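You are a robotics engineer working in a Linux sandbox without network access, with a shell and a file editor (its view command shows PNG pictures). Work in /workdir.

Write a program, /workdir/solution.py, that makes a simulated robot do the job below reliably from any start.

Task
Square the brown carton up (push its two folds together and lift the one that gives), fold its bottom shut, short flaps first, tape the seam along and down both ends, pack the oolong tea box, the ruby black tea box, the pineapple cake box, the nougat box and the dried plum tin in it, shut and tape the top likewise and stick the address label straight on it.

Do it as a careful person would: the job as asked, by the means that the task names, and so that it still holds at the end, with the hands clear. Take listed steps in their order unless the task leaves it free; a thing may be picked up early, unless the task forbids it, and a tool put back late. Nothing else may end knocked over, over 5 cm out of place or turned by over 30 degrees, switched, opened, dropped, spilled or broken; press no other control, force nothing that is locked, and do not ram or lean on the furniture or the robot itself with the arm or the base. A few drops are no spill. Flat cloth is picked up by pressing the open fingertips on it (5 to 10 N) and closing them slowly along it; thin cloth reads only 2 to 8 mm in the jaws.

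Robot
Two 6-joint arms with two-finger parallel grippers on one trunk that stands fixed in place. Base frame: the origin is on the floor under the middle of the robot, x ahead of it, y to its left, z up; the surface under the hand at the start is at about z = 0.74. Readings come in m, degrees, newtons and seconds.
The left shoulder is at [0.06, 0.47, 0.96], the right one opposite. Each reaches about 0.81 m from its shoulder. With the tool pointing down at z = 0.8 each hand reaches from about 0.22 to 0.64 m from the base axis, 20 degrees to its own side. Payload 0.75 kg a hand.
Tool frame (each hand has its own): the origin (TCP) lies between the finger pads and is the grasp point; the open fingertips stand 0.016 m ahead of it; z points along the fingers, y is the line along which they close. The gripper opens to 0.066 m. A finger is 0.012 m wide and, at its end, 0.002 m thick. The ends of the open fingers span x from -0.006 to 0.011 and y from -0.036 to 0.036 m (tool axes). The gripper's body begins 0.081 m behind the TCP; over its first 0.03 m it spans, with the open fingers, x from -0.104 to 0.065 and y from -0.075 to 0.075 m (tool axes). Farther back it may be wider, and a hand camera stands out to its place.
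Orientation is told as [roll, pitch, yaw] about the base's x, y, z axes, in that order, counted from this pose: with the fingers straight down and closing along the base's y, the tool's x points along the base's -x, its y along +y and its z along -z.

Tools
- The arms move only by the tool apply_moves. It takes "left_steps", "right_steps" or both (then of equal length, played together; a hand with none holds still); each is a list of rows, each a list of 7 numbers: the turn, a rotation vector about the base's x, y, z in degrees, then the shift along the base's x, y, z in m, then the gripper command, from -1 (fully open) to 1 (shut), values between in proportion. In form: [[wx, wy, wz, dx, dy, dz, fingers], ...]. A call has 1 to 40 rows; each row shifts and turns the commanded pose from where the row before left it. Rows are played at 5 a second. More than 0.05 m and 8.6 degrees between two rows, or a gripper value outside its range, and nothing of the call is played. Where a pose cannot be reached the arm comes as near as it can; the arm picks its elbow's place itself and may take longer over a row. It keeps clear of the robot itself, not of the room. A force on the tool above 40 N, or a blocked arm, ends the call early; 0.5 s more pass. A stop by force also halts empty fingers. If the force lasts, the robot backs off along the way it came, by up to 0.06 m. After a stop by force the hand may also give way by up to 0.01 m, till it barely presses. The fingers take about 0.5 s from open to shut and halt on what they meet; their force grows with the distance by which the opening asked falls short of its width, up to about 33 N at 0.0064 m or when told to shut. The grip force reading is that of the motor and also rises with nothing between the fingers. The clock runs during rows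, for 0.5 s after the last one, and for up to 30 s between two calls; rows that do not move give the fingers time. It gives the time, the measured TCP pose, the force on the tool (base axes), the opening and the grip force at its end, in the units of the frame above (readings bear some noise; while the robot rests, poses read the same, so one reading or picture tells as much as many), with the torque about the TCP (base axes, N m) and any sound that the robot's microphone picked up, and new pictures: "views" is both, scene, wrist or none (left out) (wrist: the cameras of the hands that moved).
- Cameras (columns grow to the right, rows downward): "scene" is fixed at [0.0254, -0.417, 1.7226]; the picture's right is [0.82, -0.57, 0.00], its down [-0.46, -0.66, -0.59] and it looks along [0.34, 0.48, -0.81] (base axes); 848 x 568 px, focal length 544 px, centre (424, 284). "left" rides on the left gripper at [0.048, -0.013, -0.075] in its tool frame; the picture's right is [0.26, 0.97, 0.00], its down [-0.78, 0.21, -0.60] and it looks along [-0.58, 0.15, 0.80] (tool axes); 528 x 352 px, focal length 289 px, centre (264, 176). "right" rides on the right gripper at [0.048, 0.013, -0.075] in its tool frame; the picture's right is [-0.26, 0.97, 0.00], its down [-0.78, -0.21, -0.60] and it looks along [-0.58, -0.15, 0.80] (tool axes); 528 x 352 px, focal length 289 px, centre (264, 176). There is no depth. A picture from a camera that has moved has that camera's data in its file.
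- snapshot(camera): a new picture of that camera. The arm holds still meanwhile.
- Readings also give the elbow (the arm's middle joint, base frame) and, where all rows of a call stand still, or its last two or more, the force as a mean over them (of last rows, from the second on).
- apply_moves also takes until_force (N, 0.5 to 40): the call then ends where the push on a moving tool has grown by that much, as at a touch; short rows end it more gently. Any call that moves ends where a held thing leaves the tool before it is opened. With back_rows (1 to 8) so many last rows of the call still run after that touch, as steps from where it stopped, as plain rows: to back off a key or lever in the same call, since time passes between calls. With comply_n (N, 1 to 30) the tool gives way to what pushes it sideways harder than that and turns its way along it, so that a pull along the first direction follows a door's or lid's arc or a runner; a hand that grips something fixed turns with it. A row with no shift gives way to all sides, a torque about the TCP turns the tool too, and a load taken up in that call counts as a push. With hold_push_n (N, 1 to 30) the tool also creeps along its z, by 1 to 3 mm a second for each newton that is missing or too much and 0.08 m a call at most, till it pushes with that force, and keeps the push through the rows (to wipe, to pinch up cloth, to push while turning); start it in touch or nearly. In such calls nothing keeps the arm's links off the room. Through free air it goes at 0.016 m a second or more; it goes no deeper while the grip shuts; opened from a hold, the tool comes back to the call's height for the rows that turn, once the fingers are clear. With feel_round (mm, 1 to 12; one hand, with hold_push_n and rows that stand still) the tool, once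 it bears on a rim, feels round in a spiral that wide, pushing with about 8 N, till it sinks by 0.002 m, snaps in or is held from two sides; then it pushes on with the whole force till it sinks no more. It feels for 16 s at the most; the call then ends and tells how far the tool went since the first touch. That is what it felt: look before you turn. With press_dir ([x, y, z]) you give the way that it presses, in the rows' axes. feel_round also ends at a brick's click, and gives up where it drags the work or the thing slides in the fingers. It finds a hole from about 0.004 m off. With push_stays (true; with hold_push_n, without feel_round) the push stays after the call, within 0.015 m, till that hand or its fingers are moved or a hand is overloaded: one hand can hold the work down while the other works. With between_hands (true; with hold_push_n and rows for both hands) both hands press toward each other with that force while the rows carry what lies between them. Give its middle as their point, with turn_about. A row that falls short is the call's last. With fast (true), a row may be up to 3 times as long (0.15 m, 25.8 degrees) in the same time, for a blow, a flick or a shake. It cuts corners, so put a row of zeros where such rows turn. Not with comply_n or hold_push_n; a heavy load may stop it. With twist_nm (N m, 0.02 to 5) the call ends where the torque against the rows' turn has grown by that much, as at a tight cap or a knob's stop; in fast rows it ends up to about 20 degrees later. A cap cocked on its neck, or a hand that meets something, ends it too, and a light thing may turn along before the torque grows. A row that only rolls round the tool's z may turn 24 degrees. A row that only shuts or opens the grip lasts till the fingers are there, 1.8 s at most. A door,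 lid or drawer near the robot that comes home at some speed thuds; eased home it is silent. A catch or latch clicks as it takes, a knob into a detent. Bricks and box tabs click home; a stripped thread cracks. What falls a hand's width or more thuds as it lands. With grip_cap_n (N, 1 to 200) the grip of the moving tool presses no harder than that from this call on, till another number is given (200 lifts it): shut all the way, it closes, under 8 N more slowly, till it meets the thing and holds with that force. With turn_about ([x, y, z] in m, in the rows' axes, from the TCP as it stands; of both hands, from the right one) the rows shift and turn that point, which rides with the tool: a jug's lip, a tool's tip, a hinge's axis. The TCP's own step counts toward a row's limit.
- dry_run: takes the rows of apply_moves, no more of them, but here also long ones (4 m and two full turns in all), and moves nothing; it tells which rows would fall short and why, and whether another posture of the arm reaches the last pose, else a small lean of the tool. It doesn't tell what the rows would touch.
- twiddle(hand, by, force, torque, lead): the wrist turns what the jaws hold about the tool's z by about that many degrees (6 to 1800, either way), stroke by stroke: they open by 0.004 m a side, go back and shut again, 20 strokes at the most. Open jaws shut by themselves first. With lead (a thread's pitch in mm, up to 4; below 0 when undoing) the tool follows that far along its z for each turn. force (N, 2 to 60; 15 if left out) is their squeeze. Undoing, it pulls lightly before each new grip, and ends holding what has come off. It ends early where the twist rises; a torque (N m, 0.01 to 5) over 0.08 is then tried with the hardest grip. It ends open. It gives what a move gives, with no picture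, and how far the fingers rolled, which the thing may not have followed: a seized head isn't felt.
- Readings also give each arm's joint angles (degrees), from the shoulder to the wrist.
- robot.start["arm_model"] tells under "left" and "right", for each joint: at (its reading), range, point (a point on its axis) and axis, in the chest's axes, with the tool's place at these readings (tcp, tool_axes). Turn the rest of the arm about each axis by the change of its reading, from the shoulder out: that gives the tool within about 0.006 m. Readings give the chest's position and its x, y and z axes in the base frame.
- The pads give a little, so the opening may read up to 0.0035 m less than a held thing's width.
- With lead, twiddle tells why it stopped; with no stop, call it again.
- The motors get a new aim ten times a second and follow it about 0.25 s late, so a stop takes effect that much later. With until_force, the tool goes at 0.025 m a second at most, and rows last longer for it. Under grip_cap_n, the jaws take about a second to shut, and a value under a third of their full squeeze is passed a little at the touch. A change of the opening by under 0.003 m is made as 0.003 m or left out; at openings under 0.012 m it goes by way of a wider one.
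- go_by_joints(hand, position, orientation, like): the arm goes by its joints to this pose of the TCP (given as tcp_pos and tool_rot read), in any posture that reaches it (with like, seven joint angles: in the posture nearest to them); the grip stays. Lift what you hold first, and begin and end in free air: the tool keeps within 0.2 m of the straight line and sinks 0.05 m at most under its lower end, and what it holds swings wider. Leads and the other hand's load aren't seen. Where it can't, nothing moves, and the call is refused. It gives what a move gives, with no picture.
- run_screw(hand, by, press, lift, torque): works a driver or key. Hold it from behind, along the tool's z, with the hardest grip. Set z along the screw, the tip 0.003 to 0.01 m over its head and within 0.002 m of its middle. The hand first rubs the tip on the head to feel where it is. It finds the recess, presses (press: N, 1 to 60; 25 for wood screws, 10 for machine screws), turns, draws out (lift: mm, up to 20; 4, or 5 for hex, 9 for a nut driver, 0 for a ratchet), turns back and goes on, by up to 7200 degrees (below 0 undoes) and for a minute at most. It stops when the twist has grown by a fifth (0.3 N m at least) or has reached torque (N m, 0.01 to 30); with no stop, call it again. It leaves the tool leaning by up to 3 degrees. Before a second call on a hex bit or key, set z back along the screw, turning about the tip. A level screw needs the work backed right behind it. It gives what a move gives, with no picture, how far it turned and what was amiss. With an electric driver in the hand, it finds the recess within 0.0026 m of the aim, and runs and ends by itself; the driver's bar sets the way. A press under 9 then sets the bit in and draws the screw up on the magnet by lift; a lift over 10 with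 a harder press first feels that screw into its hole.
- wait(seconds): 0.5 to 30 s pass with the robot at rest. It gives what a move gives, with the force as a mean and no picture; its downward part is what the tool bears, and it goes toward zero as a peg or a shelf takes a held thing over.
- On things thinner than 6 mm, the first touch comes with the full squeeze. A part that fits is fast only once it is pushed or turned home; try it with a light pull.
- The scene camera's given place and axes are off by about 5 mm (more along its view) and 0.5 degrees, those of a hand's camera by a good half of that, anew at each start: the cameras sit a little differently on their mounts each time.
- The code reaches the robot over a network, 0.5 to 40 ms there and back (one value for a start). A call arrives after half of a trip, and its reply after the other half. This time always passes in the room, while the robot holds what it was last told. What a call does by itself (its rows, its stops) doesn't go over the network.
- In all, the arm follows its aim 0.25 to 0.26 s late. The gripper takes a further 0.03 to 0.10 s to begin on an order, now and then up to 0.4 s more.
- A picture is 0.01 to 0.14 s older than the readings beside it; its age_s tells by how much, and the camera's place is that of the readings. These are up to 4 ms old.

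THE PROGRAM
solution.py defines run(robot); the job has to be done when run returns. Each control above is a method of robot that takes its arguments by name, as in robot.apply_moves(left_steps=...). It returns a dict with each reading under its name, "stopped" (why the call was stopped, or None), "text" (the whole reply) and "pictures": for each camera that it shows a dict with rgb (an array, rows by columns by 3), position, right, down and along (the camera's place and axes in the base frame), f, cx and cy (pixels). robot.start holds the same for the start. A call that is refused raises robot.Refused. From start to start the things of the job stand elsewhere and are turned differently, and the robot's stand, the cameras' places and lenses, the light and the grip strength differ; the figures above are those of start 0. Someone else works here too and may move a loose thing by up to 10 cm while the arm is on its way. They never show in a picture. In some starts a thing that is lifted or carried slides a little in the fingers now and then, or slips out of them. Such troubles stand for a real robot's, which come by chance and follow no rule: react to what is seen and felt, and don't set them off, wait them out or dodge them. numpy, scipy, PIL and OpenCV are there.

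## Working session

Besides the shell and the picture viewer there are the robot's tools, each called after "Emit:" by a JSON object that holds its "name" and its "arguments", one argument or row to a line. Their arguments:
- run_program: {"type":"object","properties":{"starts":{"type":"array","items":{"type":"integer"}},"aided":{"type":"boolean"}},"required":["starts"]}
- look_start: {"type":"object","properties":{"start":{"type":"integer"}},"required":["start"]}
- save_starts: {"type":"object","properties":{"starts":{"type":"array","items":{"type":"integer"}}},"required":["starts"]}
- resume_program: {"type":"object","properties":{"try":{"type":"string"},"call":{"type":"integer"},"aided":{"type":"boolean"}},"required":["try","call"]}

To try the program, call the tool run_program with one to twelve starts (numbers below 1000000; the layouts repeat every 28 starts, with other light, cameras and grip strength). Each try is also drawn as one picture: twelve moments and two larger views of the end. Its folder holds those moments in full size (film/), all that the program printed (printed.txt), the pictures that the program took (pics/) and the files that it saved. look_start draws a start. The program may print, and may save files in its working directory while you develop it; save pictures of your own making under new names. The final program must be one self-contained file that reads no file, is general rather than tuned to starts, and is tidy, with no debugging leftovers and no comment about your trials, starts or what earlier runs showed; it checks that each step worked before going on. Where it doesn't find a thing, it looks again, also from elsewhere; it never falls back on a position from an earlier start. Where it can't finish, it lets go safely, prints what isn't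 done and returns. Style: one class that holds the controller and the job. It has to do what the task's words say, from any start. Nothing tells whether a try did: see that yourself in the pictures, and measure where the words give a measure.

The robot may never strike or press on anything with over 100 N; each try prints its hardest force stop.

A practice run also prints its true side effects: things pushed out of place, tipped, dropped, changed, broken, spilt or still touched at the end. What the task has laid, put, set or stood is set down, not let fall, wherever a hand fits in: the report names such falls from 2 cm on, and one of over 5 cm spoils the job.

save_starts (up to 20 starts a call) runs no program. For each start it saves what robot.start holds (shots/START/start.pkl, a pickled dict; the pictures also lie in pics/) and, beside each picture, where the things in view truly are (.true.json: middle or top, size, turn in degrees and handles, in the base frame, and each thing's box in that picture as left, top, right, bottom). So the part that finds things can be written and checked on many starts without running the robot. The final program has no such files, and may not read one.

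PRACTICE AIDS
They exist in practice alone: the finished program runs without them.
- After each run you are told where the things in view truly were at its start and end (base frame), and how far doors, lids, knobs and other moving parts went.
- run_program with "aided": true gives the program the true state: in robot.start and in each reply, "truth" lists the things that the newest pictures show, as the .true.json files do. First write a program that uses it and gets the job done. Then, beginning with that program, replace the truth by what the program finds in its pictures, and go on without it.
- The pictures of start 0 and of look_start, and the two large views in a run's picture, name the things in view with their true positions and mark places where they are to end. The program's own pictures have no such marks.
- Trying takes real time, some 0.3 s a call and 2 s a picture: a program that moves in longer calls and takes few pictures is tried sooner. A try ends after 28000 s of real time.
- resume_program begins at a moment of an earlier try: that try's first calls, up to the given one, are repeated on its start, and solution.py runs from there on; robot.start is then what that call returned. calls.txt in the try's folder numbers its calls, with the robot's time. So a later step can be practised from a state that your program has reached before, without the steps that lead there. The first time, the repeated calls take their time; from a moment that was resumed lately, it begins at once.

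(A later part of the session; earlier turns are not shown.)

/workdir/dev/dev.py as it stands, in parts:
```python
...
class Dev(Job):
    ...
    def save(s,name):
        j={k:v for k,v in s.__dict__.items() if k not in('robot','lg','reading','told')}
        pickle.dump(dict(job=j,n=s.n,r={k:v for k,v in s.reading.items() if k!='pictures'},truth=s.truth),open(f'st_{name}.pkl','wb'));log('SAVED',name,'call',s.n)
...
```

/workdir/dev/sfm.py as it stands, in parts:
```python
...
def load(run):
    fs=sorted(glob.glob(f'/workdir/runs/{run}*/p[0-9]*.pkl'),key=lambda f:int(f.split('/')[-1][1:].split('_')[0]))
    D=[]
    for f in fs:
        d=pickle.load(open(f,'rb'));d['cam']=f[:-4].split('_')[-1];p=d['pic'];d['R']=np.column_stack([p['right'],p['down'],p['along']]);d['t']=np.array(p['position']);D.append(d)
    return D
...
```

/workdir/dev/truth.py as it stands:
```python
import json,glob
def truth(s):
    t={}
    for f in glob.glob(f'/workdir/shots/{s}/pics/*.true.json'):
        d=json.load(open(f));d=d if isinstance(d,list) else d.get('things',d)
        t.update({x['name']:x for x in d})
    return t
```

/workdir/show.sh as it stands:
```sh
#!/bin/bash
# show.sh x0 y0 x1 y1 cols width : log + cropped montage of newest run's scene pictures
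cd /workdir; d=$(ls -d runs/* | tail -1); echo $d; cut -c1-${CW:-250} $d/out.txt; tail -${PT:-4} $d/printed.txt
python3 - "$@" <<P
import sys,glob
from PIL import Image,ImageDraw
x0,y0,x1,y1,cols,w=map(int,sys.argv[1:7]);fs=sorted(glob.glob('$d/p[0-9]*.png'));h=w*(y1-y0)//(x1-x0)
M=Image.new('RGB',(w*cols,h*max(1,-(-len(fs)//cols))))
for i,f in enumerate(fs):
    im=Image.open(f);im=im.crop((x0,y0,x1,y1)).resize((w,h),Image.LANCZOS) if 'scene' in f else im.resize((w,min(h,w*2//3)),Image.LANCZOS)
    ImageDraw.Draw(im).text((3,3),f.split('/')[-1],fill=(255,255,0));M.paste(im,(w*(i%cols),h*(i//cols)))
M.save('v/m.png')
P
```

Emit:
{"name": "resume_program", "arguments": {
  "try": "056_start0",
  "call": 582,
  "aided": true
}}

```text
start 0: the program ran to its end; ended at 931 s after 38 calls; force stops 0; side effects: none; picture: runs/058_start0/film.png
truly, at the start (base frame, m): brown carton middle [0.47, 0.155, 0.742], turned -90.0 degrees; oolong tea box middle [0.555, 0.452, 0.766], turned -92.0 degrees; brown carton inside top [0.425, 0.155, 0.818], turned -90.0 degrees; ruby black tea box middle [0.551, 0.358, 0.766], turned -92.0 degrees; pineapple cake box middle [0.442, 0.456, 0.764], turned -92.0 degrees; nougat box middle [0.438, 0.362, 0.764], turned -92.0 degrees; dried plum tin middle [0.343, 0.413, 0.766], turned -92.0 degrees; address label middle [0.419, -0.387, 0.815], turned -91.0 degrees; label feeder middle [0.445, -0.388, 0.777], turned -91.0 degrees; white parts board middle [0.455, 0.409, 0.743], turned -92.0 degrees; brown carton left bottom flap middle [0.385, 0.19, 0.748], turned to 0.0 degrees (shut 90.0, open 0.0); brown carton front bottom flap middle [0.381, 0.155, 0.742], turned to 0.0 degrees (shut 90.0, open 0.0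); brown carton left wall middle [0.47, 0.19, 0.748], turned to 2.0 degrees (shut 90.0, open 0.0); red tape gun middle [0.492, -0.218, 0.769], turned 3.0 degrees; brown carton left top flap middle [0.555, 0.19, 0.748], turned to 0.0 degrees (shut 90.0, open 0.0); brown carton front top flap middle [0.559, 0.155, 0.742], turned to 0.0 degrees (shut 90.0, open 0.0)
truly, at the end (base frame, m): brown carton middle [0.423, -0.046, 0.792], turned -88.0 degrees; address label middle [0.33, -0.048, 0.845], turned 1.0 degrees; brown carton left top flap middle [0.344, 0.025, 0.839], turned to 90.0 degrees (shut 90.0, open 0.0); label feeder middle [0.445, -0.388, 0.777], turned -91.0 degrees; brown carton front top flap middle [0.385, -0.047, 0.843], turned to 90.1 degrees (shut 90.0, open 0.0); brown carton back top flap middle [0.308, -0.05, 0.843], turned to 90.3 degrees (shut 90.0, open 0.0); brown carton back wall middle [0.27, -0.051, 0.792], turned to 90.1 degrees (shut 90.0, open 0.0); white parts board middle [0.455, 0.409, 0.743], turned -92.0 degrees; brown carton right top flap middle [0.349, -0.122, 0.839], turned to 90.0 degrees (shut 90.0, open 0.0); brown carton right wall middle [0.35, -0.16, 0.792], turned to 89.9 degrees (shut 90.0, open 0.0); red tape gun middle [0.482, -0.209, 0.769], turned 11.0 degrees
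truly, parts that move: brown carton left bottom flap turns from 90 (shut) to 0 (open) degrees: 0 at the start, 0 to 0 on the way, 0 at the end; brown carton front bottom flap turns from 90 (shut) to 0 (open) degrees: 0 at the start, 0 to 0 on the way, 0 at the end; brown carton left wall turns from 90 (shut) to 0 (open) degrees: 2 at the start, 2 to 2 on the way, 2 at the end; brown carton left top flap turns from 90 (shut) to 0 (open) degrees: 0 at the start, 0 to 90 on the way, 90 at the end; brown carton front top flap turns from 90 (shut) to 0 (open) degrees: 0 at the start, 0 to 90.1 on the way, 90.1 at the end; brown carton back top flap turns from 90 (shut) to 0 (open) degrees: 90.3 at the start, 90.3 to 90.3 on the way, 90.3 at the end; brown carton right top flap turns from 90 (shut) to 0 (open) degrees: 90 at the start, 90 to 90 on the way, 90 at the end; brown carton back wall turns from 90 (shut) to 0 (open) degrees: 90.1 at the start, 90.1 to 90.1 on the way, 90.1 at the end
```

```bash
cd /workdir && CW=170 ./show.sh 340 250 580 410 2 500 | tail -56
```

```text
runs/058_start0
       Ktf=90 ftf=90 rtf=90 
[585] 890s reach r:(351,-395,1050) e(1,5,0) r(0,0,0) F(-5,-1,-3) w12 
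   label in box (-16,1,845) -1.0 [0.845, 0.845] box (342,0,0) 0.0
[588] 892s reach l:(318,-33,893) e(1,0,0) r(0,0,0) F(1,0,2) w20 
[589] 894s touch l:(317,-36,871) e(0,-2,9) r(-1,0,0) F(1,1,10) w20 
[590] 896s drag l:(300,-34,871) e(2,-1,9) r(-1,0,0) F(4,-5,2) w20 
   label in box (-16,1,845) -1.0 [0.845, 0.845] box (342,0,0) 0.0
   label in box (-16,1,845) -1.0 [0.845, 0.845] box (342,0,0) 0.0
[594] 898s reach l:(320,46,892) e(1,0,-2) r(0,0,0) F(4,-3,-2) w20 
[597] 902s touch l:(319,45,870) e(0,-2,9) r(-1,-1,0) F(-1,1,11) w19 
[598] 904s drag l:(339,43,870) e(0,-3,9) r(-1,0,0) F(-4,3,7) w20 
   label in box (-16,1,845) -1.0 [0.845, 0.845] box (342,0,0) 0.0
   label in box (-16,1,845) -1.0 [0.845, 0.845] box (342,0,0) 0.0
[602] 907s reach l:(325,9,891) e(-1,1,1) r(0,0,0) F(-3,4,0) w0 
[603] 913s rub l:(324,-42,892) e(-2,0,2) r(0,0,0) F(-1,0,-3) w0 
   label in box (-12,-48,845) 1.0 [0.845, 0.845] box (342,0,0) 0.0
   label in box (-12,-48,845) 1.0 [0.845, 0.845] box (342,0,0) 0.0
[606] 916s reach l:(321,-81,895) e(-2,1,2) r(0,0,0) F(1,-1,2) w20 
[608] 919s touch l:(325,-83,871) e(3,-1,10) r(-1,0,0) F(0,1,9) w20 
[609] 920s drag l:(306,-85,871) e(3,-2,10) r(-1,0,0) F(4,-5,2) w20 
   label in box (-12,-48,845) 1.0 [0.845, 0.845] box (342,0,0) 0.0
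   label in box (-12,-48,845) 1.0 [0.845, 0.845] box (342,0,0) 0.0
[613] 923s reach l:(320,-2,891) e(-1,1,-3) r(0,0,0) F(4,-5,-2) w20 
[615] 926s touch l:(323,-6,870) e(1,-4,9) r(-1,0,0) F(0,2,10) w19 
[616] 927s drag l:(341,-7,870) e(-1,-5,9) r(-1,0,0) F(-4,3,8) w19 
   label in box (-12,-48,845) 1.0 [0.845, 0.845] box (342,0,0) 0.0
       label(330,-48,845,1,0) ltf=90 nougat(310,-50,760,179,0) cake(314,-126,764,-178,0) 
```

```bash
cd /workdir && for r in 010 020 022 023 024; do echo "=== $r"; cat runs/${r}_start0/solution.py; echo "--- out"; cut -c1-190 runs/${r}_start0/out.txt 2>/dev/null | head -48; done
```

```text
=== 010
import sys; sys.path.insert(0,'/workdir/dev')
from lib import *
def run(robot):
    b=Bot(robot)
    for (al,ar,dz) in ((-25,0,0),(-25,22,0.005),(-25,22,0.008)):
        RL=Rx(al)@rpy([0,0,0]);RR=Ry(-10)@Rx(ar)@rpy([0,0,0])
        b.go(right=([0.45,-0.125,0.83],RR,1),left=([0.45,0.285,0.83],RL,1))
        b.see();c=b.truth['brown carton']['centre']
        x=c[0]-0.015;yL=c[1]+0.11;yR=c[1]-0.26
        b.go(right=([x,yR-0.018,0.775],RR),left=([x,yL+0.018,0.775],RL),hold=2)
        b.rel('right',[0,0,-0.04],until_force=4,v=0.005)
        b.rel('left',[0,0,-0.04],until_force=4,v=0.005)
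        zr=b.pos('right')[2];zl=b.pos('left')[2]
        b.go(right=([x,yR+0.002,zr+dz],RR),left=([x,yL-0.004,zl-0.007],RL),hold=1,v=0.005,say='')
        b.go(right=([x-0.015,yR+0.028,zr+dz],RR),left=([x-0.008,yL-0.026,zl-0.01],RL),hold=1,v=0.005,say='')
        b.see()
        for k in range(3):
            b.rel('right',[0,0.002,0.014],v=0.004,say='');b.see()
            if b.truth['brown carton left wall']['now']>4: b.save('open');b.pic('scene');return
        b.go(right=([x,yR+0.02,zr+dz],RR),v=0.01)
        b.go(right=([x,yR-0.02,zr+0.01],RR),left=([x,yL+0.02,zl+0.01],RL),v=0.01)
--- out
     Kbf=0.0 Kw=178.0 fbf=0.0 lbf=0.0 ltf=0.0 lw=2.0  C[0.47, 0.155, 0.742] y-90.0 t0
[4] 6s None r:(452,-125,757) e(-3,-2,0) r(-1,0,0) F(0,0,0) w0  stopped in row 6 (right hand): TOUCH
[5] 8s None l:(450,284,756) e(-5,1,0) r(0,0,0) F(1,1,5) w0  stopped in row 7 (left hand): TOUCH
[6] 10s  l:(452,268,756) e(-3,7,7) r(0,0,0) F(-8,8,9) w0 r:(453,-108,762) e(-2,-5,5) r(-1,0,0) F(-6,-8,3) w0  
[7] 12s  l:(456,266,756) e(9,27,10) r(0,-1,2) F(-5,27,22) w0 r:(455,-109,762) e(15,-32,5) r(-3,0,-2) F(-7,-28,11) w0  
     Kbf=0.0 Kw=178.0 fbf=0.0 lbf=0.0 ltf=0.0 lw=2.0  C[0.474, 0.15, 0.742] y-91.0 t0
[9] 13s  r:(453,-109,763) e(13,-34,-8) r(-4,0,-2) F(-4,-25,0) w0  
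     Kbf=0.0 Kw=178.0 fbf=0.0 lbf=0.0 ltf=0.0 lw=2.0  C[0.474, 0.149, 0.742] y-91.0 t0
[11] 14s  r:(451,-110,766) e(11,-36,-19) r(-5,1,-2) F(-2,-22,-2) w0  
     Kbf=0.0 Kw=176.5 fbf=0.0 lbf=0.0 ltf=0.0 lw=3.5  C[0.473, 0.149, 0.742] y-91.0 t0
[13] 16s  r:(452,-109,775) e(12,-38,-24) r(-6,1,-2) F(-2,-24,-1) w0  
     Kbf=0.0 Kw=173.2 fbf=0.0 lbf=0.0 ltf=0.0 lw=6.8 rbf=-0.0  C[0.474, 0.149, 0.742] y-91.0 t0
SAVED open call 14
=== 020
import sys; sys.path.insert(0,'/workdir/dev')
from lib import *
def run(robot):
    b=Bot(robot,'/workdir/runs/010_start0/st_open.pkl')
    yv=0.039
    def C(a): t=np.radians(a);return V(0.455,yv-0.15*np.cos(t),0.7435+0.15*np.sin(t))
    for a,r,pre,lp in ((15,5,V(0,.022,.02),.008),(25,10,V(0,.014,.018),.008),(40,15,V(0,.01,.012),.004),(55,18,V(0,.008,.0),0),(65,18,V(0,.008,-.008),0),(75,18,V(0,.008,-.012),0),(85,20,V(0,.008,-.014),0),(95,25,V(0,.008,-.016),0)):
        R=Ry(-15)@Rx(r)@R0
        b.go(right=(C(a)+V(0,-.004,-.007)-0.016*R[:,2]+pre,R),left=(b.cmd['left'][0]+V(0,lp,0),),v=0.008,say=f'a{a}');b.see()
    b.pic('scene');b.save('a95')
    b.go(right=(C(50)+V(0,-.03,.02),R),v=0.015);b.see(tag='released')
    b.go(right=(C(30)+V(0,-.04,.05),R),v=0.015);b.see(tag='released')
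    b.call('wait',seconds=10);b.see(tag='later')
    b.pic('scene');b.save('rest')
--- out
[15] 17s a15 l:(457,264,756) e(10,17,10) r(0,-1,2) F(4,15,10) w0 r:(453,-107,792) e(2,-18,-19) r(-4,1,-1) F(6,-4,-1) w0  
     Kbf=0.0 Kw=167.0 lbf=0.0 ltf=0.0 lw=13.0 rbf=-0.0 rtf=-0.0  C[0.474, 0.148, 0.742] y-91.0 t0
[17] 18s a25 l:(456,264,756) e(9,9,10) r(0,-2,1) F(10,7,10) w0 r:(454,-105,818) e(3,-15,-15) r(-3,1,-1) F(5,-4,-1) w0  
     Kw=166.8 fbf=0.0 lbf=0.0 ltf=0.0 lw=13.2 rbf=-0.0 rtf=-0.0  C[0.474, 0.148, 0.75] y-91.0 t4
[19] 20s a40 l:(455,264,756) e(8,5,10) r(0,-2,1) F(11,1,6) w0 r:(450,-90,840) e(-1,-16,-20) r(-3,2,-1) F(0,-5,-2) w0  
     Kbf=0.0 Kw=146.2 fbf=0.0 lbf=0.0 ltf=0.0 lw=33.8 rbf=-0.0  C[0.473, 0.147, 0.743] y-91.0 t0
[21] 21s a55 l:(455,264,756) e(8,6,10) r(0,-1,1) F(9,2,7) w0 r:(459,-64,869) e(8,-16,-5) r(-2,0,-1) F(0,-10,5) w0  
     Kbf=0.0 Ktf=0.0 Kw=130.1 fbf=0.0 lbf=0.0 ltf=0.0 lw=49.9 rbf=-0.0  C[0.476, 0.147, 0.742] y-89.0 t0
[23] 22s a65 l:(454,264,756) e(7,5,10) r(0,-1,1) F(9,1,7) w0 r:(454,-32,885) e(3,-7,6) r(0,-1,-1) F(-4,-8,1) w0  
     Kbf=0.0 Ktf=0.0 Kw=114.3 fbf=0.0 lbf=0.0 ltf=0.0 lw=65.7 rbf=-0.0  C[0.475, 0.146, 0.743] y-90.0 t0
[25] 23s a75 l:(454,264,756) e(7,6,10) r(0,-1,2) F(8,5,4) w0 r:(456,-11,888) e(5,-10,4) r(-1,-1,-1) F(-6,-14,3) w0  
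     Kbf=0.0 Kw=105.2 fbf=0.0 lbf=0.0 ltf=0.0 lw=74.8 rbf=-0.0 rtf=-0.0 rw=74.8  C[0.476, 0.146, 0.743] y-89.0 t0
[27] 25s a85 l:(454,272,756) e(7,13,10) r(0,-1,3) F(-1,16,12) w0 r:(470,1,892) e(19,-23,6) r(-2,-1,-2) F(-8,-24,7) w0  
     Kbf=0.0 Kw=97.7 lbf=0.0 ltf=0.0 lw=82.4 rbf=-0.0 rtf=-0.0 rw=82.3  C[0.483, 0.14, 0.742] y-86.0 t0
[29] 26s a95 l:(458,283,756) e(11,24,10) r(0,-1,4) F(-2,29,11) w0 r:(477,19,890) e(26,-30,6) r(-3,-1,-3) F(-8,-30,9) w0  
     Kbf=0.0 Kw=86.9 lbf=0.0 ltf=0.0 lw=93.1 rbf=-0.0 rtf=-0.0 rw=93.1  C[0.49, 0.13, 0.742] y-85.0 t0
SAVED a95 call 31
    released Kbf=0.0 Ktf=0.0 Kw=114.5 lbf=0.0 ltf=0.0 lw=65.5 rbf=-0.0 rw=65.5  C[0.478, 0.088, 0.742] y-92.0 t0
    released Kbf=0.0 Ktf=0.0 Kw=143.9 lbf=0.0 lw=36.1 rbf=-0.0  C[0.479, 0.106, 0.742] y-92.0 t0
    later Kbf=0.0 Ktf=0.0 Kw=143.9 lbf=0.0 lw=36.1 rbf=-0.0  C[0.479, 0.106, 0.742] y-92.0 t0
SAVED rest call 38
=== 022
import sys; sys.path.insert(0,'/workdir/dev')
from lib import *
def run(robot):
    b=Bot(robot,'/workdir/runs/020_start0/st_rest.pkl')
    b.go(left=([.40,.28,.95],),right=([.36,-.35,1.0],R0,-1));b.see();print(parts(b))
    c=V(.386,-.012,.834)
    R=frame([.866,-.5,0],y=[0,0,1]);p=c+V(0.005,0.075,0)
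    b.go(left=[(p-0.1*R[:,2]+V(0,0,.05),R,-1),(p-0.07*R[:,2],R)],say='pre');b.pic('left')
    b.go(left=(p,R),v=0.015,say='in');b.grip('left',1,say='grip');b.see();print(parts(b))
    b.go(left=[(V(p[0]+.02,p[1],.92),Ry(25)@R),(V(p[0]+.05,p[1],.975),Ry(55)@R),(V(.48,p[1],.98),Ry(90)@R)],v=0.015,w=5,hold=2,say='up');b.pic('scene');print(parts(b))
    b.go(left=(V(.48,p[1],.955),),v=0.008,hold=2,say='down');b.pic('scene');print(parts(b));b.save('stood')
--- out
     Kbf=0.0 fbf=0.4 lbf=0.0 ltf=0.0 lw=36.1  C[0.479, 0.106, 0.742] y-92.0 t0
C(479,106,742)y-92.0t0 Kbf(386,-12,834)=0 fbf(390,109,742)=0 lbf(396,159,789)=0 ltf(566,153,789)=0 lw(481,156,789)=36 
[41] 47s pre l:(316,108,866) e(-14,10,32) r(1,1,-1) F(-2,2,3) w66  left hand out of reach, approached as far as the arm can: row 21 (row 21: the arm would meet the robot's body; short by 0.0
[43] 49s in l:(373,74,864) e(-18,10,31) r(1,1,-1) F(-2,4,2) w66  
[44] 50s grip l:(373,72,863) e(-18,9,29) r(1,1,-1) F(-1,2,3) w2  
     Kbf=-0.4 Ktf=0.0 Kw=138.6 fbf=0.4 lbf=0.0 lw=41.4 rbf=-0.0 rw=41.4  C[0.475, 0.103, 0.749] y-90.0 t3
C(475,103,749)y-90.0t3 Kbf(391,-13,853)=-0 Ktf(568,-12,846)=0 Kw(479,-13,849)=139 fbf(387,103,753)=0 lbf(393,156,807)=0 lw(477,156,804)=41 rbf(392,-66,798)=-0 rw(477,-66,795)=41 
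[46] 55s up l:(462,72,1005) e(-18,9,25) r(0,1,-1) F(-7,4,-4) w2  
C(358,96,885)y-89.0t87 Kbf(462,-14,977)=-2 Ktf(470,-9,799)=0 Kw(466,-11,888)=137 fbf(353,94,974)=0 lbf(408,152,974)=0 lw(412,154,889)=43 rbf(407,-71,969)=-0 rw(412,-69,884)=43 
[48] 57s down l:(465,69,986) e(-15,6,31) r(0,0,0) F(1,0,3) w2  
C(363,95,868)y-89.0t88 Kbf(466,-16,959)=-1 Ktf(472,-13,782)=0 Kw(469,-15,870)=138 fbf(359,94,957)=0 lbf(412,150,955)=0 lw(415,151,871)=42 rbf(413,-72,952)=-0 rw(416,-71,868)=42 
SAVED stood call 49
=== 023
import sys; sys.path.insert(0,'/workdir/dev')
from lib import *
def run(robot):
    b=Bot(robot,'/workdir/runs/022_start0/st_stood.pkl')
    RL=Rx(-38)@Rz(-90)@R0;RR=Rx(38)@Rz(90)@R0
    M=V(.413,.04,.962)
    def pins(a,M=M):
        t=np.radians(a);d=V(.075*np.sin(t)+.002,-.075*np.cos(t)+.07,0)
        return M+d,M-d
    l,r=pins(42)
    b.grip('left',-1)
    b.go(left=(l,RL),right=[(r+V(0,-.1,.1),RR),(r+V(0,-.04,.05),RR)],say='pre');b.go(right=(r,RR),v=0.015,say='in')
    b.go(left=(None,None,1),right=(None,None,1),hold=2,say='grip');b.pic('scene');print(parts(b));b.save('two')
    cur=42
    def to(a):
        nonlocal cur
        A=np.linspace(cur,a,int(abs(a-cur)/6)+2)[1:];cur=a
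        b.go(left=[(pins(x)[0],) for x in A],right=[(pins(x)[1],) for x in A],hold=1,say=f'to {a}');b.see()
    for a,back in ((120,60),(140,70),(155,80),(168,88)):
        to(a)
        if a>150:b.pic('scene')
        to(back)
        b.go(right=(None,None,gw(.05)),hold=2);b.see(tag='free')
        b.go(right=(None,None,1),hold=2)
    b.pic('scene');print(parts(b));b.save('sq')
--- out
resync left
[51] 62s pre l:(464,54,961) e(-1,0,-1) r(0,0,0) F(0,0,2) w66 r:(360,-17,1014) e(-1,-3,2) r(0,1,0) F(-4,-5,-1) w66  
[52] 64s in r:(361,22,965) e(0,-4,3) r(0,1,0) F(-3,-5,-1) w66  
[53] 65s grip l:(464,54,959) e(-1,-1,-3) r(0,0,0) F(-2,0,0) w2 r:(361,23,965) e(0,-2,3) r(0,1,0) F(-2,-4,0) w2  
C(364,98,867)y-90.0t88 Kbf(463,-15,958)=-0 Ktf(469,-15,781)=0 Kw(466,-15,870)=139 fbf(363,98,955)=3 lbf(414,154,953)=-2 lw(416,153,868)=41 rbf(409,-71,953)=-4 rw(414,-70,868)=41 
SAVED two call 54
[55] 69s to 120 l:(478,141,956) e(-2,-7,-5) r(-1,1,0) F(7,-8,4) w2 r:(340,-60,964) e(-6,8,3) r(1,0,1) F(2,9,4) w2  
     Kbf=0.4 Ktf=0.5 Kw=69.5 fbf=2.2 lbf=-15.8 ltf=-1.1 lw=110.5 rbf=-19.9 rw=110.5  C[0.338, 0.015, 0.866] y-88.0 t90
[57] 72s to 60 l:(479,76,956) e(-1,3,-6) r(0,1,0) F(-5,4,0) w2 r:(345,4,966) e(-1,-3,4) r(0,0,1) F(-4,-5,0) w2  
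     Kbf=0.9 Ktf=0.6 Kw=119.9 fbf=1.3 lbf=-4.6 lw=60.1 rbf=-9.9 rw=60.1  C[0.344, 0.079, 0.868] y-89.0 t90
    free Kbf=0.7 Ktf=0.6 Kw=120.1 fbf=1.3 lbf=-4.6 lw=59.9 rbf=-6.5 rw=59.9  C[0.345, 0.079, 0.867] y-89.0 t90
[62] 79s to 140 l:(463,163,957) e(0,-4,-5) r(-1,2,1) F(8,-6,4) w2 r:(355,-80,965) e(-7,7,3) r(0,1,2) F(1,7,4) w2  
     Kbf=0.5 Kw=51.1 fbf=2.8 lbf=-19.7 ltf=-1.1 lw=128.9 rbf=-20.7 rw=128.9  C[0.352, -0.005, 0.866] y-87.0 t90
[64] 82s to 70 l:(488,89,959) e(2,5,-3) r(0,1,0) F(-4,5,0) w2 r:(342,-8,968) e(1,-3,6) r(0,0,1) F(-3,-5,1) w2  
     Kbf=0.9 Ktf=-0.4 Kw=109.5 fbf=0.6 lbf=-6.9 lw=70.5 rbf=-9.2 rw=70.5  C[0.343, 0.069, 0.869] y-89.0 t90
    free Kbf=0.5 Ktf=-0.3 Kw=110.0 fbf=0.9 lbf=-6.9 lw=70.0 rbf=-7.7 rw=70.0  C[0.342, 0.069, 0.868] y-89.0 t90
[69] 89s to 155 l:(447,170,957) e(0,-7,-5) r(-1,2,1) F(8,-11,4) w3 r:(366,-90,967) e(-14,8,5) r(0,0,3) F(-6,7,0) w3  
     Kbf=0.4 Ktf=-2.0 Kw=45.0 fbf=2.6 lbf=-19.9 lw=135.0 rbf=-19.5 rw=135.0  C[0.357, -0.015, 0.868] y-83.0 t90
[72] 93s to 80 l:(490,104,958) e(1,8,-3) r(0,1,0) F(-6,7,1) w2 r:(338,-20,971) e(1,-3,9) r(1,0,1) F(-4,-4,2) w2  
     Kbf=1.9 Ktf=-0.6 Kw=99.3 fbf=-1.4 lbf=-8.2 lw=80.7 rbf=-10.2 rw=80.7  C[0.338, 0.058, 0.872] y-89.0 t91
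    free Kbf=0.5 Ktf=-0.4 Kw=100.1 fbf=-1.0 lbf=-8.3 lw=79.9 rbf=-7.8 rw=79.9  C[0.338, 0.057, 0.868] y-89.0 t90
[77] 100s to 168 l:(431,178,957) e(0,-5,-5) r(-1,2,2) F(10,-13,2) w5 r:(375,-91,969) e(-20,12,7) r(1,0,4) F(-11,8,0) w4  
     Kbf=-3.4 Kw=45.0 fbf=-0.2 lbf=-15.6 ltf=-1.1 lw=135.0 rbf=-14.8 rw=135.0  C[0.361, -0.016, 0.866] y-77.0 t90
[80] 104s to 88 l:(490,114,957) e(0,7,-5) r(0,1,0) F(-6,5,0) w2 r:(336,-31,970) e(0,-4,8) r(1,0,1) F(-3,-5,3) w2  
     Kbf=0.4 Ktf=-0.7 Kw=91.3 fbf=0.1 lbf=-9.5 lw=88.7 rbf=-7.0 rw=88.7  C[0.337, 0.046, 0.867] y-89.0 t90
    free Kbf=0.6 Ktf=1.5 Kw=93.2 fbf=0.5 lbf=-9.5 lw=86.8 rbf=-7.0 rw=86.8  C[0.338, 0.046, 0.867] y-88.0 t90
C(337,47,867)y-89.0t90 Kbf(490,42,956)=0 Ktf(490,42,779)=1 Kw(490,42,868)=93 fbf(337,47,955)=1 lbf(410,162,952)=-9 lw(411,156,867)=87 rbf(415,-72,952)=-7 rw(416,-67,867)=87 
SAVED sq call 85
=== 024
import sys; sys.path.insert(0,'/workdir/dev')
from lib import *
def run(robot):
    b=Bot(robot,'/workdir/runs/023_start0/st_sq.pkl')
    RL=Rx(-15)@Rz(-90)@R0;RR=Rx(30)@Rz(90)@R0
    M=V(.413,.04,.962)
    def pins(a,M=M):
        t=np.radians(a);d=V(.075*np.sin(t)+.002,-.075*np.cos(t)+.07,0)
        return M+d,M-d
    cur=88
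    def to(a):
        nonlocal cur
        A=np.linspace(cur,a,int(abs(a-cur)/6)+2)[1:];cur=a
        b.go(left=[(pins(x)[0],) for x in A],right=[(pins(x)[1],) for x in A],hold=1,say=f'to {a}');b.see()
    to(146);b.call('wait',seconds=8);to(100)
    b.go(left=(None,None,-1),right=(None,None,-1),hold=2)
    b.go(left=(b.cmd['left'][0]+V(0,.03,.09),),right=(b.cmd['right'][0]+V(0,-.03,.09),));b.see(tag='free')
    b.go(left=([.40,.30,1.05],R0,1),right=([.38,-.30,1.05],R0,1));b.call('wait',seconds=8)
    b.pic('scene');print(b.flaps());print(parts(b));b.save('free')
--- out
[86] 110s to 146 l:(459,170,956) e(2,-2,-5) r(-1,1,1) F(9,-5,4) w2 r:(362,-87,970) e(-7,5,8) r(1,0,2) F(-4,2,3) w2  
     Kbf=0.6 Ktf=-2.2 Kw=46.2 fbf=2.5 lbf=-21.0 lw=133.8 rbf=-16.5 rw=133.8  C[0.358, -0.008, 0.866] y-86.0 t90
[89] 121s to 100 l:(488,127,956) e(-1,4,-6) r(0,1,0) F(-6,4,1) w2 r:(338,-48,970) e(0,-4,8) r(0,0,1) F(-3,-5,1) w2  
     Kbf=0.4 Ktf=-1.3 Kw=80.2 fbf=1.2 lbf=-12.8 lw=99.8 rbf=-9.7 rw=99.8  C[0.338, 0.031, 0.866] y-89.0 t90
    free Kbf=0.4 Ktf=1.3 Kw=88.5 fbf=1.2 lbf=-9.5 lw=91.5 rbf=-7.9 rw=91.5  C[0.338, 0.024, 0.866] y-74.0 t90
Kbf=0.4 Ktf=1.3 Kw=88.5 fbf=1.2 lbf=-9.5 ltf=-1.1 lw=91.5 rbf=-7.9 rw=91.5  C[0.338, 0.024, 0.866] y-74.0 t90
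C(338,24,866)y-74.0t90 Kbf(485,70,955)=0 Ktf(484,70,778)=1 Kw(485,70,866)=88 fbf(339,24,955)=1 lbf(379,161,951)=-10 ltf(381,155,782)=-1 lw(381,155,866)=92 rbf(444,-65,951)=-8 rw(442,-60,866)
SAVED free call 96
```

```bash
cd /workdir && ls shots/0 shots/0/pics; ls dev; python3 - <<'E'
import pickle,numpy as np,cv2,sys
from PIL import Image,ImageDraw
sys.path.insert(0,'dev')
from truth import truth
M=Image.new('RGB',(7*280,4*280))
for s in range(28):
    p=pickle.load(open(f'shots/{s}/start.pkl','rb'))['pictures']['scene']
    c=np.array(truth(s)['brown carton']['centre'])+[0,-.13,0] if isinstance(truth(s),dict) else None
    d=c-np.array(p['position']);u=p['cx']+p['f']*(d@p['right'])/(d@p['along']);v=p['cy']+p['f']*(d@p['down'])/(d@p['along'])
    r=p['f']/(d@p['along'])*.55
    im=Image.fromarray(p['rgb']).crop((int(u-r),int(v-r),int(u+r),int(v+r))).resize((280,280),Image.LANCZOS)
    ImageDraw.Draw(im).text((3,3),f"{s} {1000*(d@p['along'])/p['f']:.1f}mm/px",fill=(255,255,0));M.paste(im,(280*(s%7),280*(s//7)))
M.save('v/m.png')
E
cat dev/sfm.py | head -80
```

```text
shots/0:
pics
start.pkl

shots/0/pics:
000_left.json
000_left.png
000_left.true.json
000_right.json
000_right.png
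000_right.true.json
000_scene.json
000_scene.png
000_scene.true.json
__pycache__
built.py
dev.py
errfit.py
fake.py
grip_view.py
lib.py
rect.py
sfm.py
sfm_036.pkl
steps.py
t_turn.py
truth.py
import sys,glob,pickle,cv2,numpy as np
sys.path.insert(0,'/workdir/dev')
from lib import *
from builtins import print
from scipy.sparse.csgraph import connected_components
import scipy.sparse as sp
def load(run):
    fs=sorted(glob.glob(f'/workdir/runs/{run}*/p[0-9]*.pkl'),key=lambda f:int(f.split('/')[-1][1:].split('_')[0]))
    D=[]
    for f in fs:
        d=pickle.load(open(f,'rb'));d['cam']=f[:-4].split('_')[-1];p=d['pic'];d['R']=np.column_stack([p['right'],p['down'],p['along']]);d['t']=np.array(p['position']);D.append(d)
    return D
def feats(D):
    sift=cv2.SIFT_create(1500,contrastThreshold=.02)
    mask={}
    for h in HANDS:
        g=np.percentile([d['pic']['rgb'].max(2) for d in D if d['cam']==h],80,axis=0)
        mask[h]=cv2.erode((g>130).astype(np.uint8),np.ones((11,11)))
    for d in D:
        g=cv2.cvtColor(d['pic']['rgb'],cv2.COLOR_RGB2GRAY);k,f=sift.detectAndCompute(g,mask.get(d['cam']))
        p=d['pic'];d['uv']=(np.array([x.pt for x in k])+.25-[p['cx'],p['cy']])/p['f'];d['des']=np.sqrt(f/f.sum(1,keepdims=True))
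def rays(d,uv):
    v=np.c_[uv,np.ones(len(uv))]@d['R'].T;return v/np.linalg.norm(v,axis=1,keepdims=True)
def match(D):
    M=[]
    for i,a in enumerate(D):
        for j in range(i):
            b=D[j];S=a['des']@b['des'].T;k=S.argmax(1);s1=S[np.arange(len(k)),k];back=S.argmax(0)[k]==np.arange(len(k));S[np.arange(len(k)),k]=0
            ok=back&((1-s1)<.6*(1-S.max(1)));ia=np.where(ok)[0];ib=k[ok]
            if len(ia)<14: continue
            ra,rb=rays(a,a['uv'][ia]),rays(b,b['uv'][ib]);nn=np.cross(ra,unit(b['t']-a['t']));nn/=np.linalg.norm(nn,axis=1,keepdims=True)
            ok=np.abs((nn*rb).sum(1))<.2;ia,ib=ia[ok],ib[ok]
            if len(ia)<14: continue
            E,m=cv2.findEssentialMat(a['uv'][ia],b['uv'][ib],np.eye(3),cv2.RANSAC,.999,1./289)
            if E is None or m.sum()<14: continue
            m=m.ravel()>0;M.append((i,j,ia[m],ib[m]))
    return M
def tracks(D,M):
    off=np.cumsum([0]+[len(d['uv']) for d in D])
    a=np.concatenate([off[i]+x for i,j,x,y in M]);b=np.concatenate([off[j]+y for i,j,x,y in M])
    n,lab=connected_components(sp.coo_matrix((np.ones(len(a)),(a,b)),shape=(off[-1],)*2),directed=False)
    cam=np.repeat(np.arange(len(D)),np.diff(off));uv=np.concatenate([d['uv'] for d in D])
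    keep=np.bincount(lab)[lab]>=3
    lab=np.unique(lab[keep],return_inverse=True)[1]
    return cam[keep],lab,uv[keep]
def triang(R,t,cam,lab,uv,w=None):
    v=np.einsum('nij,nj->ni',R[cam],np.c_[uv,np.ones(len(uv))]);v/=np.linalg.norm(v,axis=1,keepdims=True)
    P=np.eye(3)-v[:,:,None]*v[:,None,:]
    if w is not None: P=P*w[:,None,None]
    A=np.zeros((lab.max()+1,3,3));b=np.zeros((lab.max()+1,3));np.add.at(A,lab,P);np.add.at(b,lab,np.einsum('nij,nj->ni',P,t[cam]))
    return np.linalg.solve(A+1e-9*np.eye(3),b[...,None])[...,0]
def skew(v):
    S=np.zeros(v.shape[:-1]+(3,3));S[...,0,1]=-v[...,2];S[...,0,2]=v[...,1];S[...,1,0]=v[...,2];S[...,1,2]=-v[...,0];S[...,2,0]=-v[...,1];S[...,2,1]=v[...,0];return S
def ba(D,cam,lab,uv):
    R0_=np.array([d['R'] for d in D]);t0=np.array([d['t'] for d in D]);R=R0_.copy();t=t0.copy();n=len(D)
    f=np.array([d['pic']['f'] for d in D])[cam]
    X=triang(R,t,cam,lab,uv);m=len(X)
    for it,sc in enumerate([20,20,10,10,5,5,3,2,2,1,1,1,.7,.7,.7,.7,.7,.7]):
        d=X[lab]-t[cam];c=np.einsum('nji,nj->ni',R[cam],d);z=np.maximum(c[:,2],.05);r=(c[:,:2]/z[:,None]-uv)*f[:,None]
        e=np.linalg.norm(r,axis=1);w=1/(1+(e/sc)**2)**2*(c[:,2]>.05)/max(sc,.5)**2
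        Jc=np.zeros((len(z),2,3));Jc[:,0,0]=Jc[:,1,1]=1/z;Jc[:,:,2]=-c[:,:2]/z[:,None]**2;JX=Jc@R[cam].transpose(0,2,1)*f[:,None,None]
        JC=np.concatenate([-JX,JX@skew(d)],2)
        U=np.zeros((n,6,6));Vv=np.zeros((m,3,3));gc=np.zeros((n,6));gp=np.zeros((m,3));W=np.zeros((m,n,6,3))
        wJ=JC.transpose(0,2,1)*w[:,None,None];wX=JX.transpose(0,2,1)*w[:,None,None]
        np.add.at(U,cam,wJ@JC);np.add.at(Vv,lab,wX@JX);np.add.at(gc,cam,(wJ@r[...,None])[...,0]);np.add.at(gp,lab,(wX@r[...,None])[...,0]);np.add.at(W,(lab,cam),wJ@JX)
        pw=np.r_[[1/.02**2]*3,[1/.1**2]*3];U+=np.diag(pw);gc+=pw*np.c_[t-t0,Rot.from_matrix(R@R0_.transpose(0,2,1)).as_rotvec()]
        Vi=np.linalg.inv(Vv+np.eye(3)*(10+1e-5*np.trace(Vv,axis1=1,axis2=2))[:,None,None]);W=W.reshape(m,n*6,3);Y=W@Vi
        S=-Y.transpose(1,0,2).reshape(n*6,-1)@W.transpose(1,0,2).reshape(n*6,-1).T
        for i in range(n): S[6*i:6*i+6,6*i:6*i+6]+=U[i]
        dc=-np.linalg.solve(S,gc.ravel()-np.einsum('mij,mj->i',Y,gp));X=X-np.einsum('mij,mj->mi',Vi,gp+np.einsum('mij,i->mj',W,dc))
        dc=dc.reshape(n,6);t=t+dc[:,:3];R=Rot.from_rotvec(dc[:,3:]).as_matrix()@R
    print('median px',np.median(e),'inl',(e<1.5).mean(),len(e),m)
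    return R,t,X,np.bincount(cam,e<1.5,n),np.sqrt(np.diag(np.linalg.inv(S))).reshape(n,6)
if __name__=='__main__':
    D=load(sys.argv[1]);feats(D);M=match(D);print(len(M),'pairs');cam,lab,uv=tracks(D,M)
    R,t,X,cnt,sd=ba(D,cam,lab,uv)
    out=[dict(cam=d['cam'],r=d['r'],R0=d['R'],t0=d['t'],R=R[i],t=t[i],n=cnt[i]) for i,d in enumerate(D)]
    pickle.dump((out,X),open(f'/workdir/dev/sfm_{sys.argv[1]}.pkl','wb'))
    for o in out[:12]+out[47:55]: print(o['cam'],int(o['n']),I((o['t']-o['t0'])*1000),rv(o['R']@o['R0'].T).round(1))Traceback (most recent call last):
  File "<stdin>", line 8, in <module>
KeyError: 'brown carton'
```

View /workdir/v/m.png

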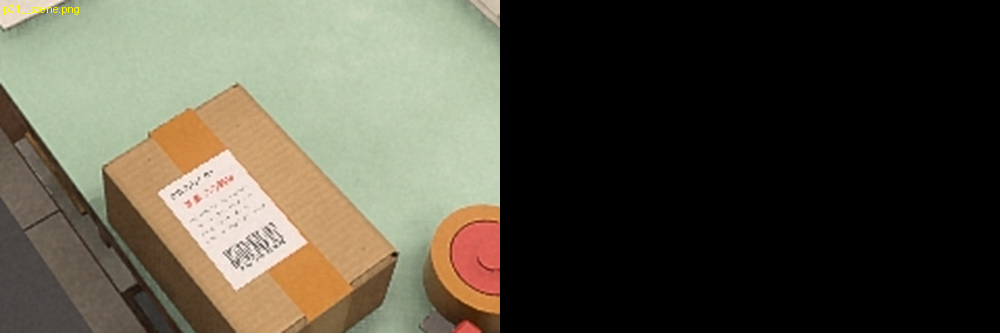

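```bash
cd /workdir && cat dev/truth.py; python3 - <<'E'
import pickle,numpy as np,cv2,sys
from PIL import Image,ImageDraw
sys.path.insert(0,'dev')
from truth import truth
M=Image.new('RGB',(7*280,4*280))
for s in range(28):
    p=pickle.load(open(f'shots/{s}/start.pkl','rb'))['pictures']['scene']
    c=np.array([.46,0,.74])
    d=c-np.array(p['position']);u=p['cx']+p['f']*(d@p['right'])/(d@p['along']);v=p['cy']+p['f']*(d@p['down'])/(d@p['along'])
    r=p['f']/(d@p['along'])*.55
    im=Image.fromarray(p['rgb']).crop((int(u-r),int(v-r),int(u+r),int(v+r))).resize((280,280),Image.LANCZOS)
    ImageDraw.Draw(im).text((3,3),f"{s} {1000*(d@p['along'])/p['f']:.1f}mm/px",fill=(255,255,0));M.paste(im,(280*(s%7),280*(s//7)))
M.save('v/m.png')
E
```

```text
import json,glob
def truth(s):
    t={}
    for f in glob.glob(f'/workdir/shots/{s}/pics/*.true.json'):
        d=json.load(open(f));d=d if isinstance(d,list) else d.get('things',d)
        t.update({x['name']:x for x in d})
    return t
```

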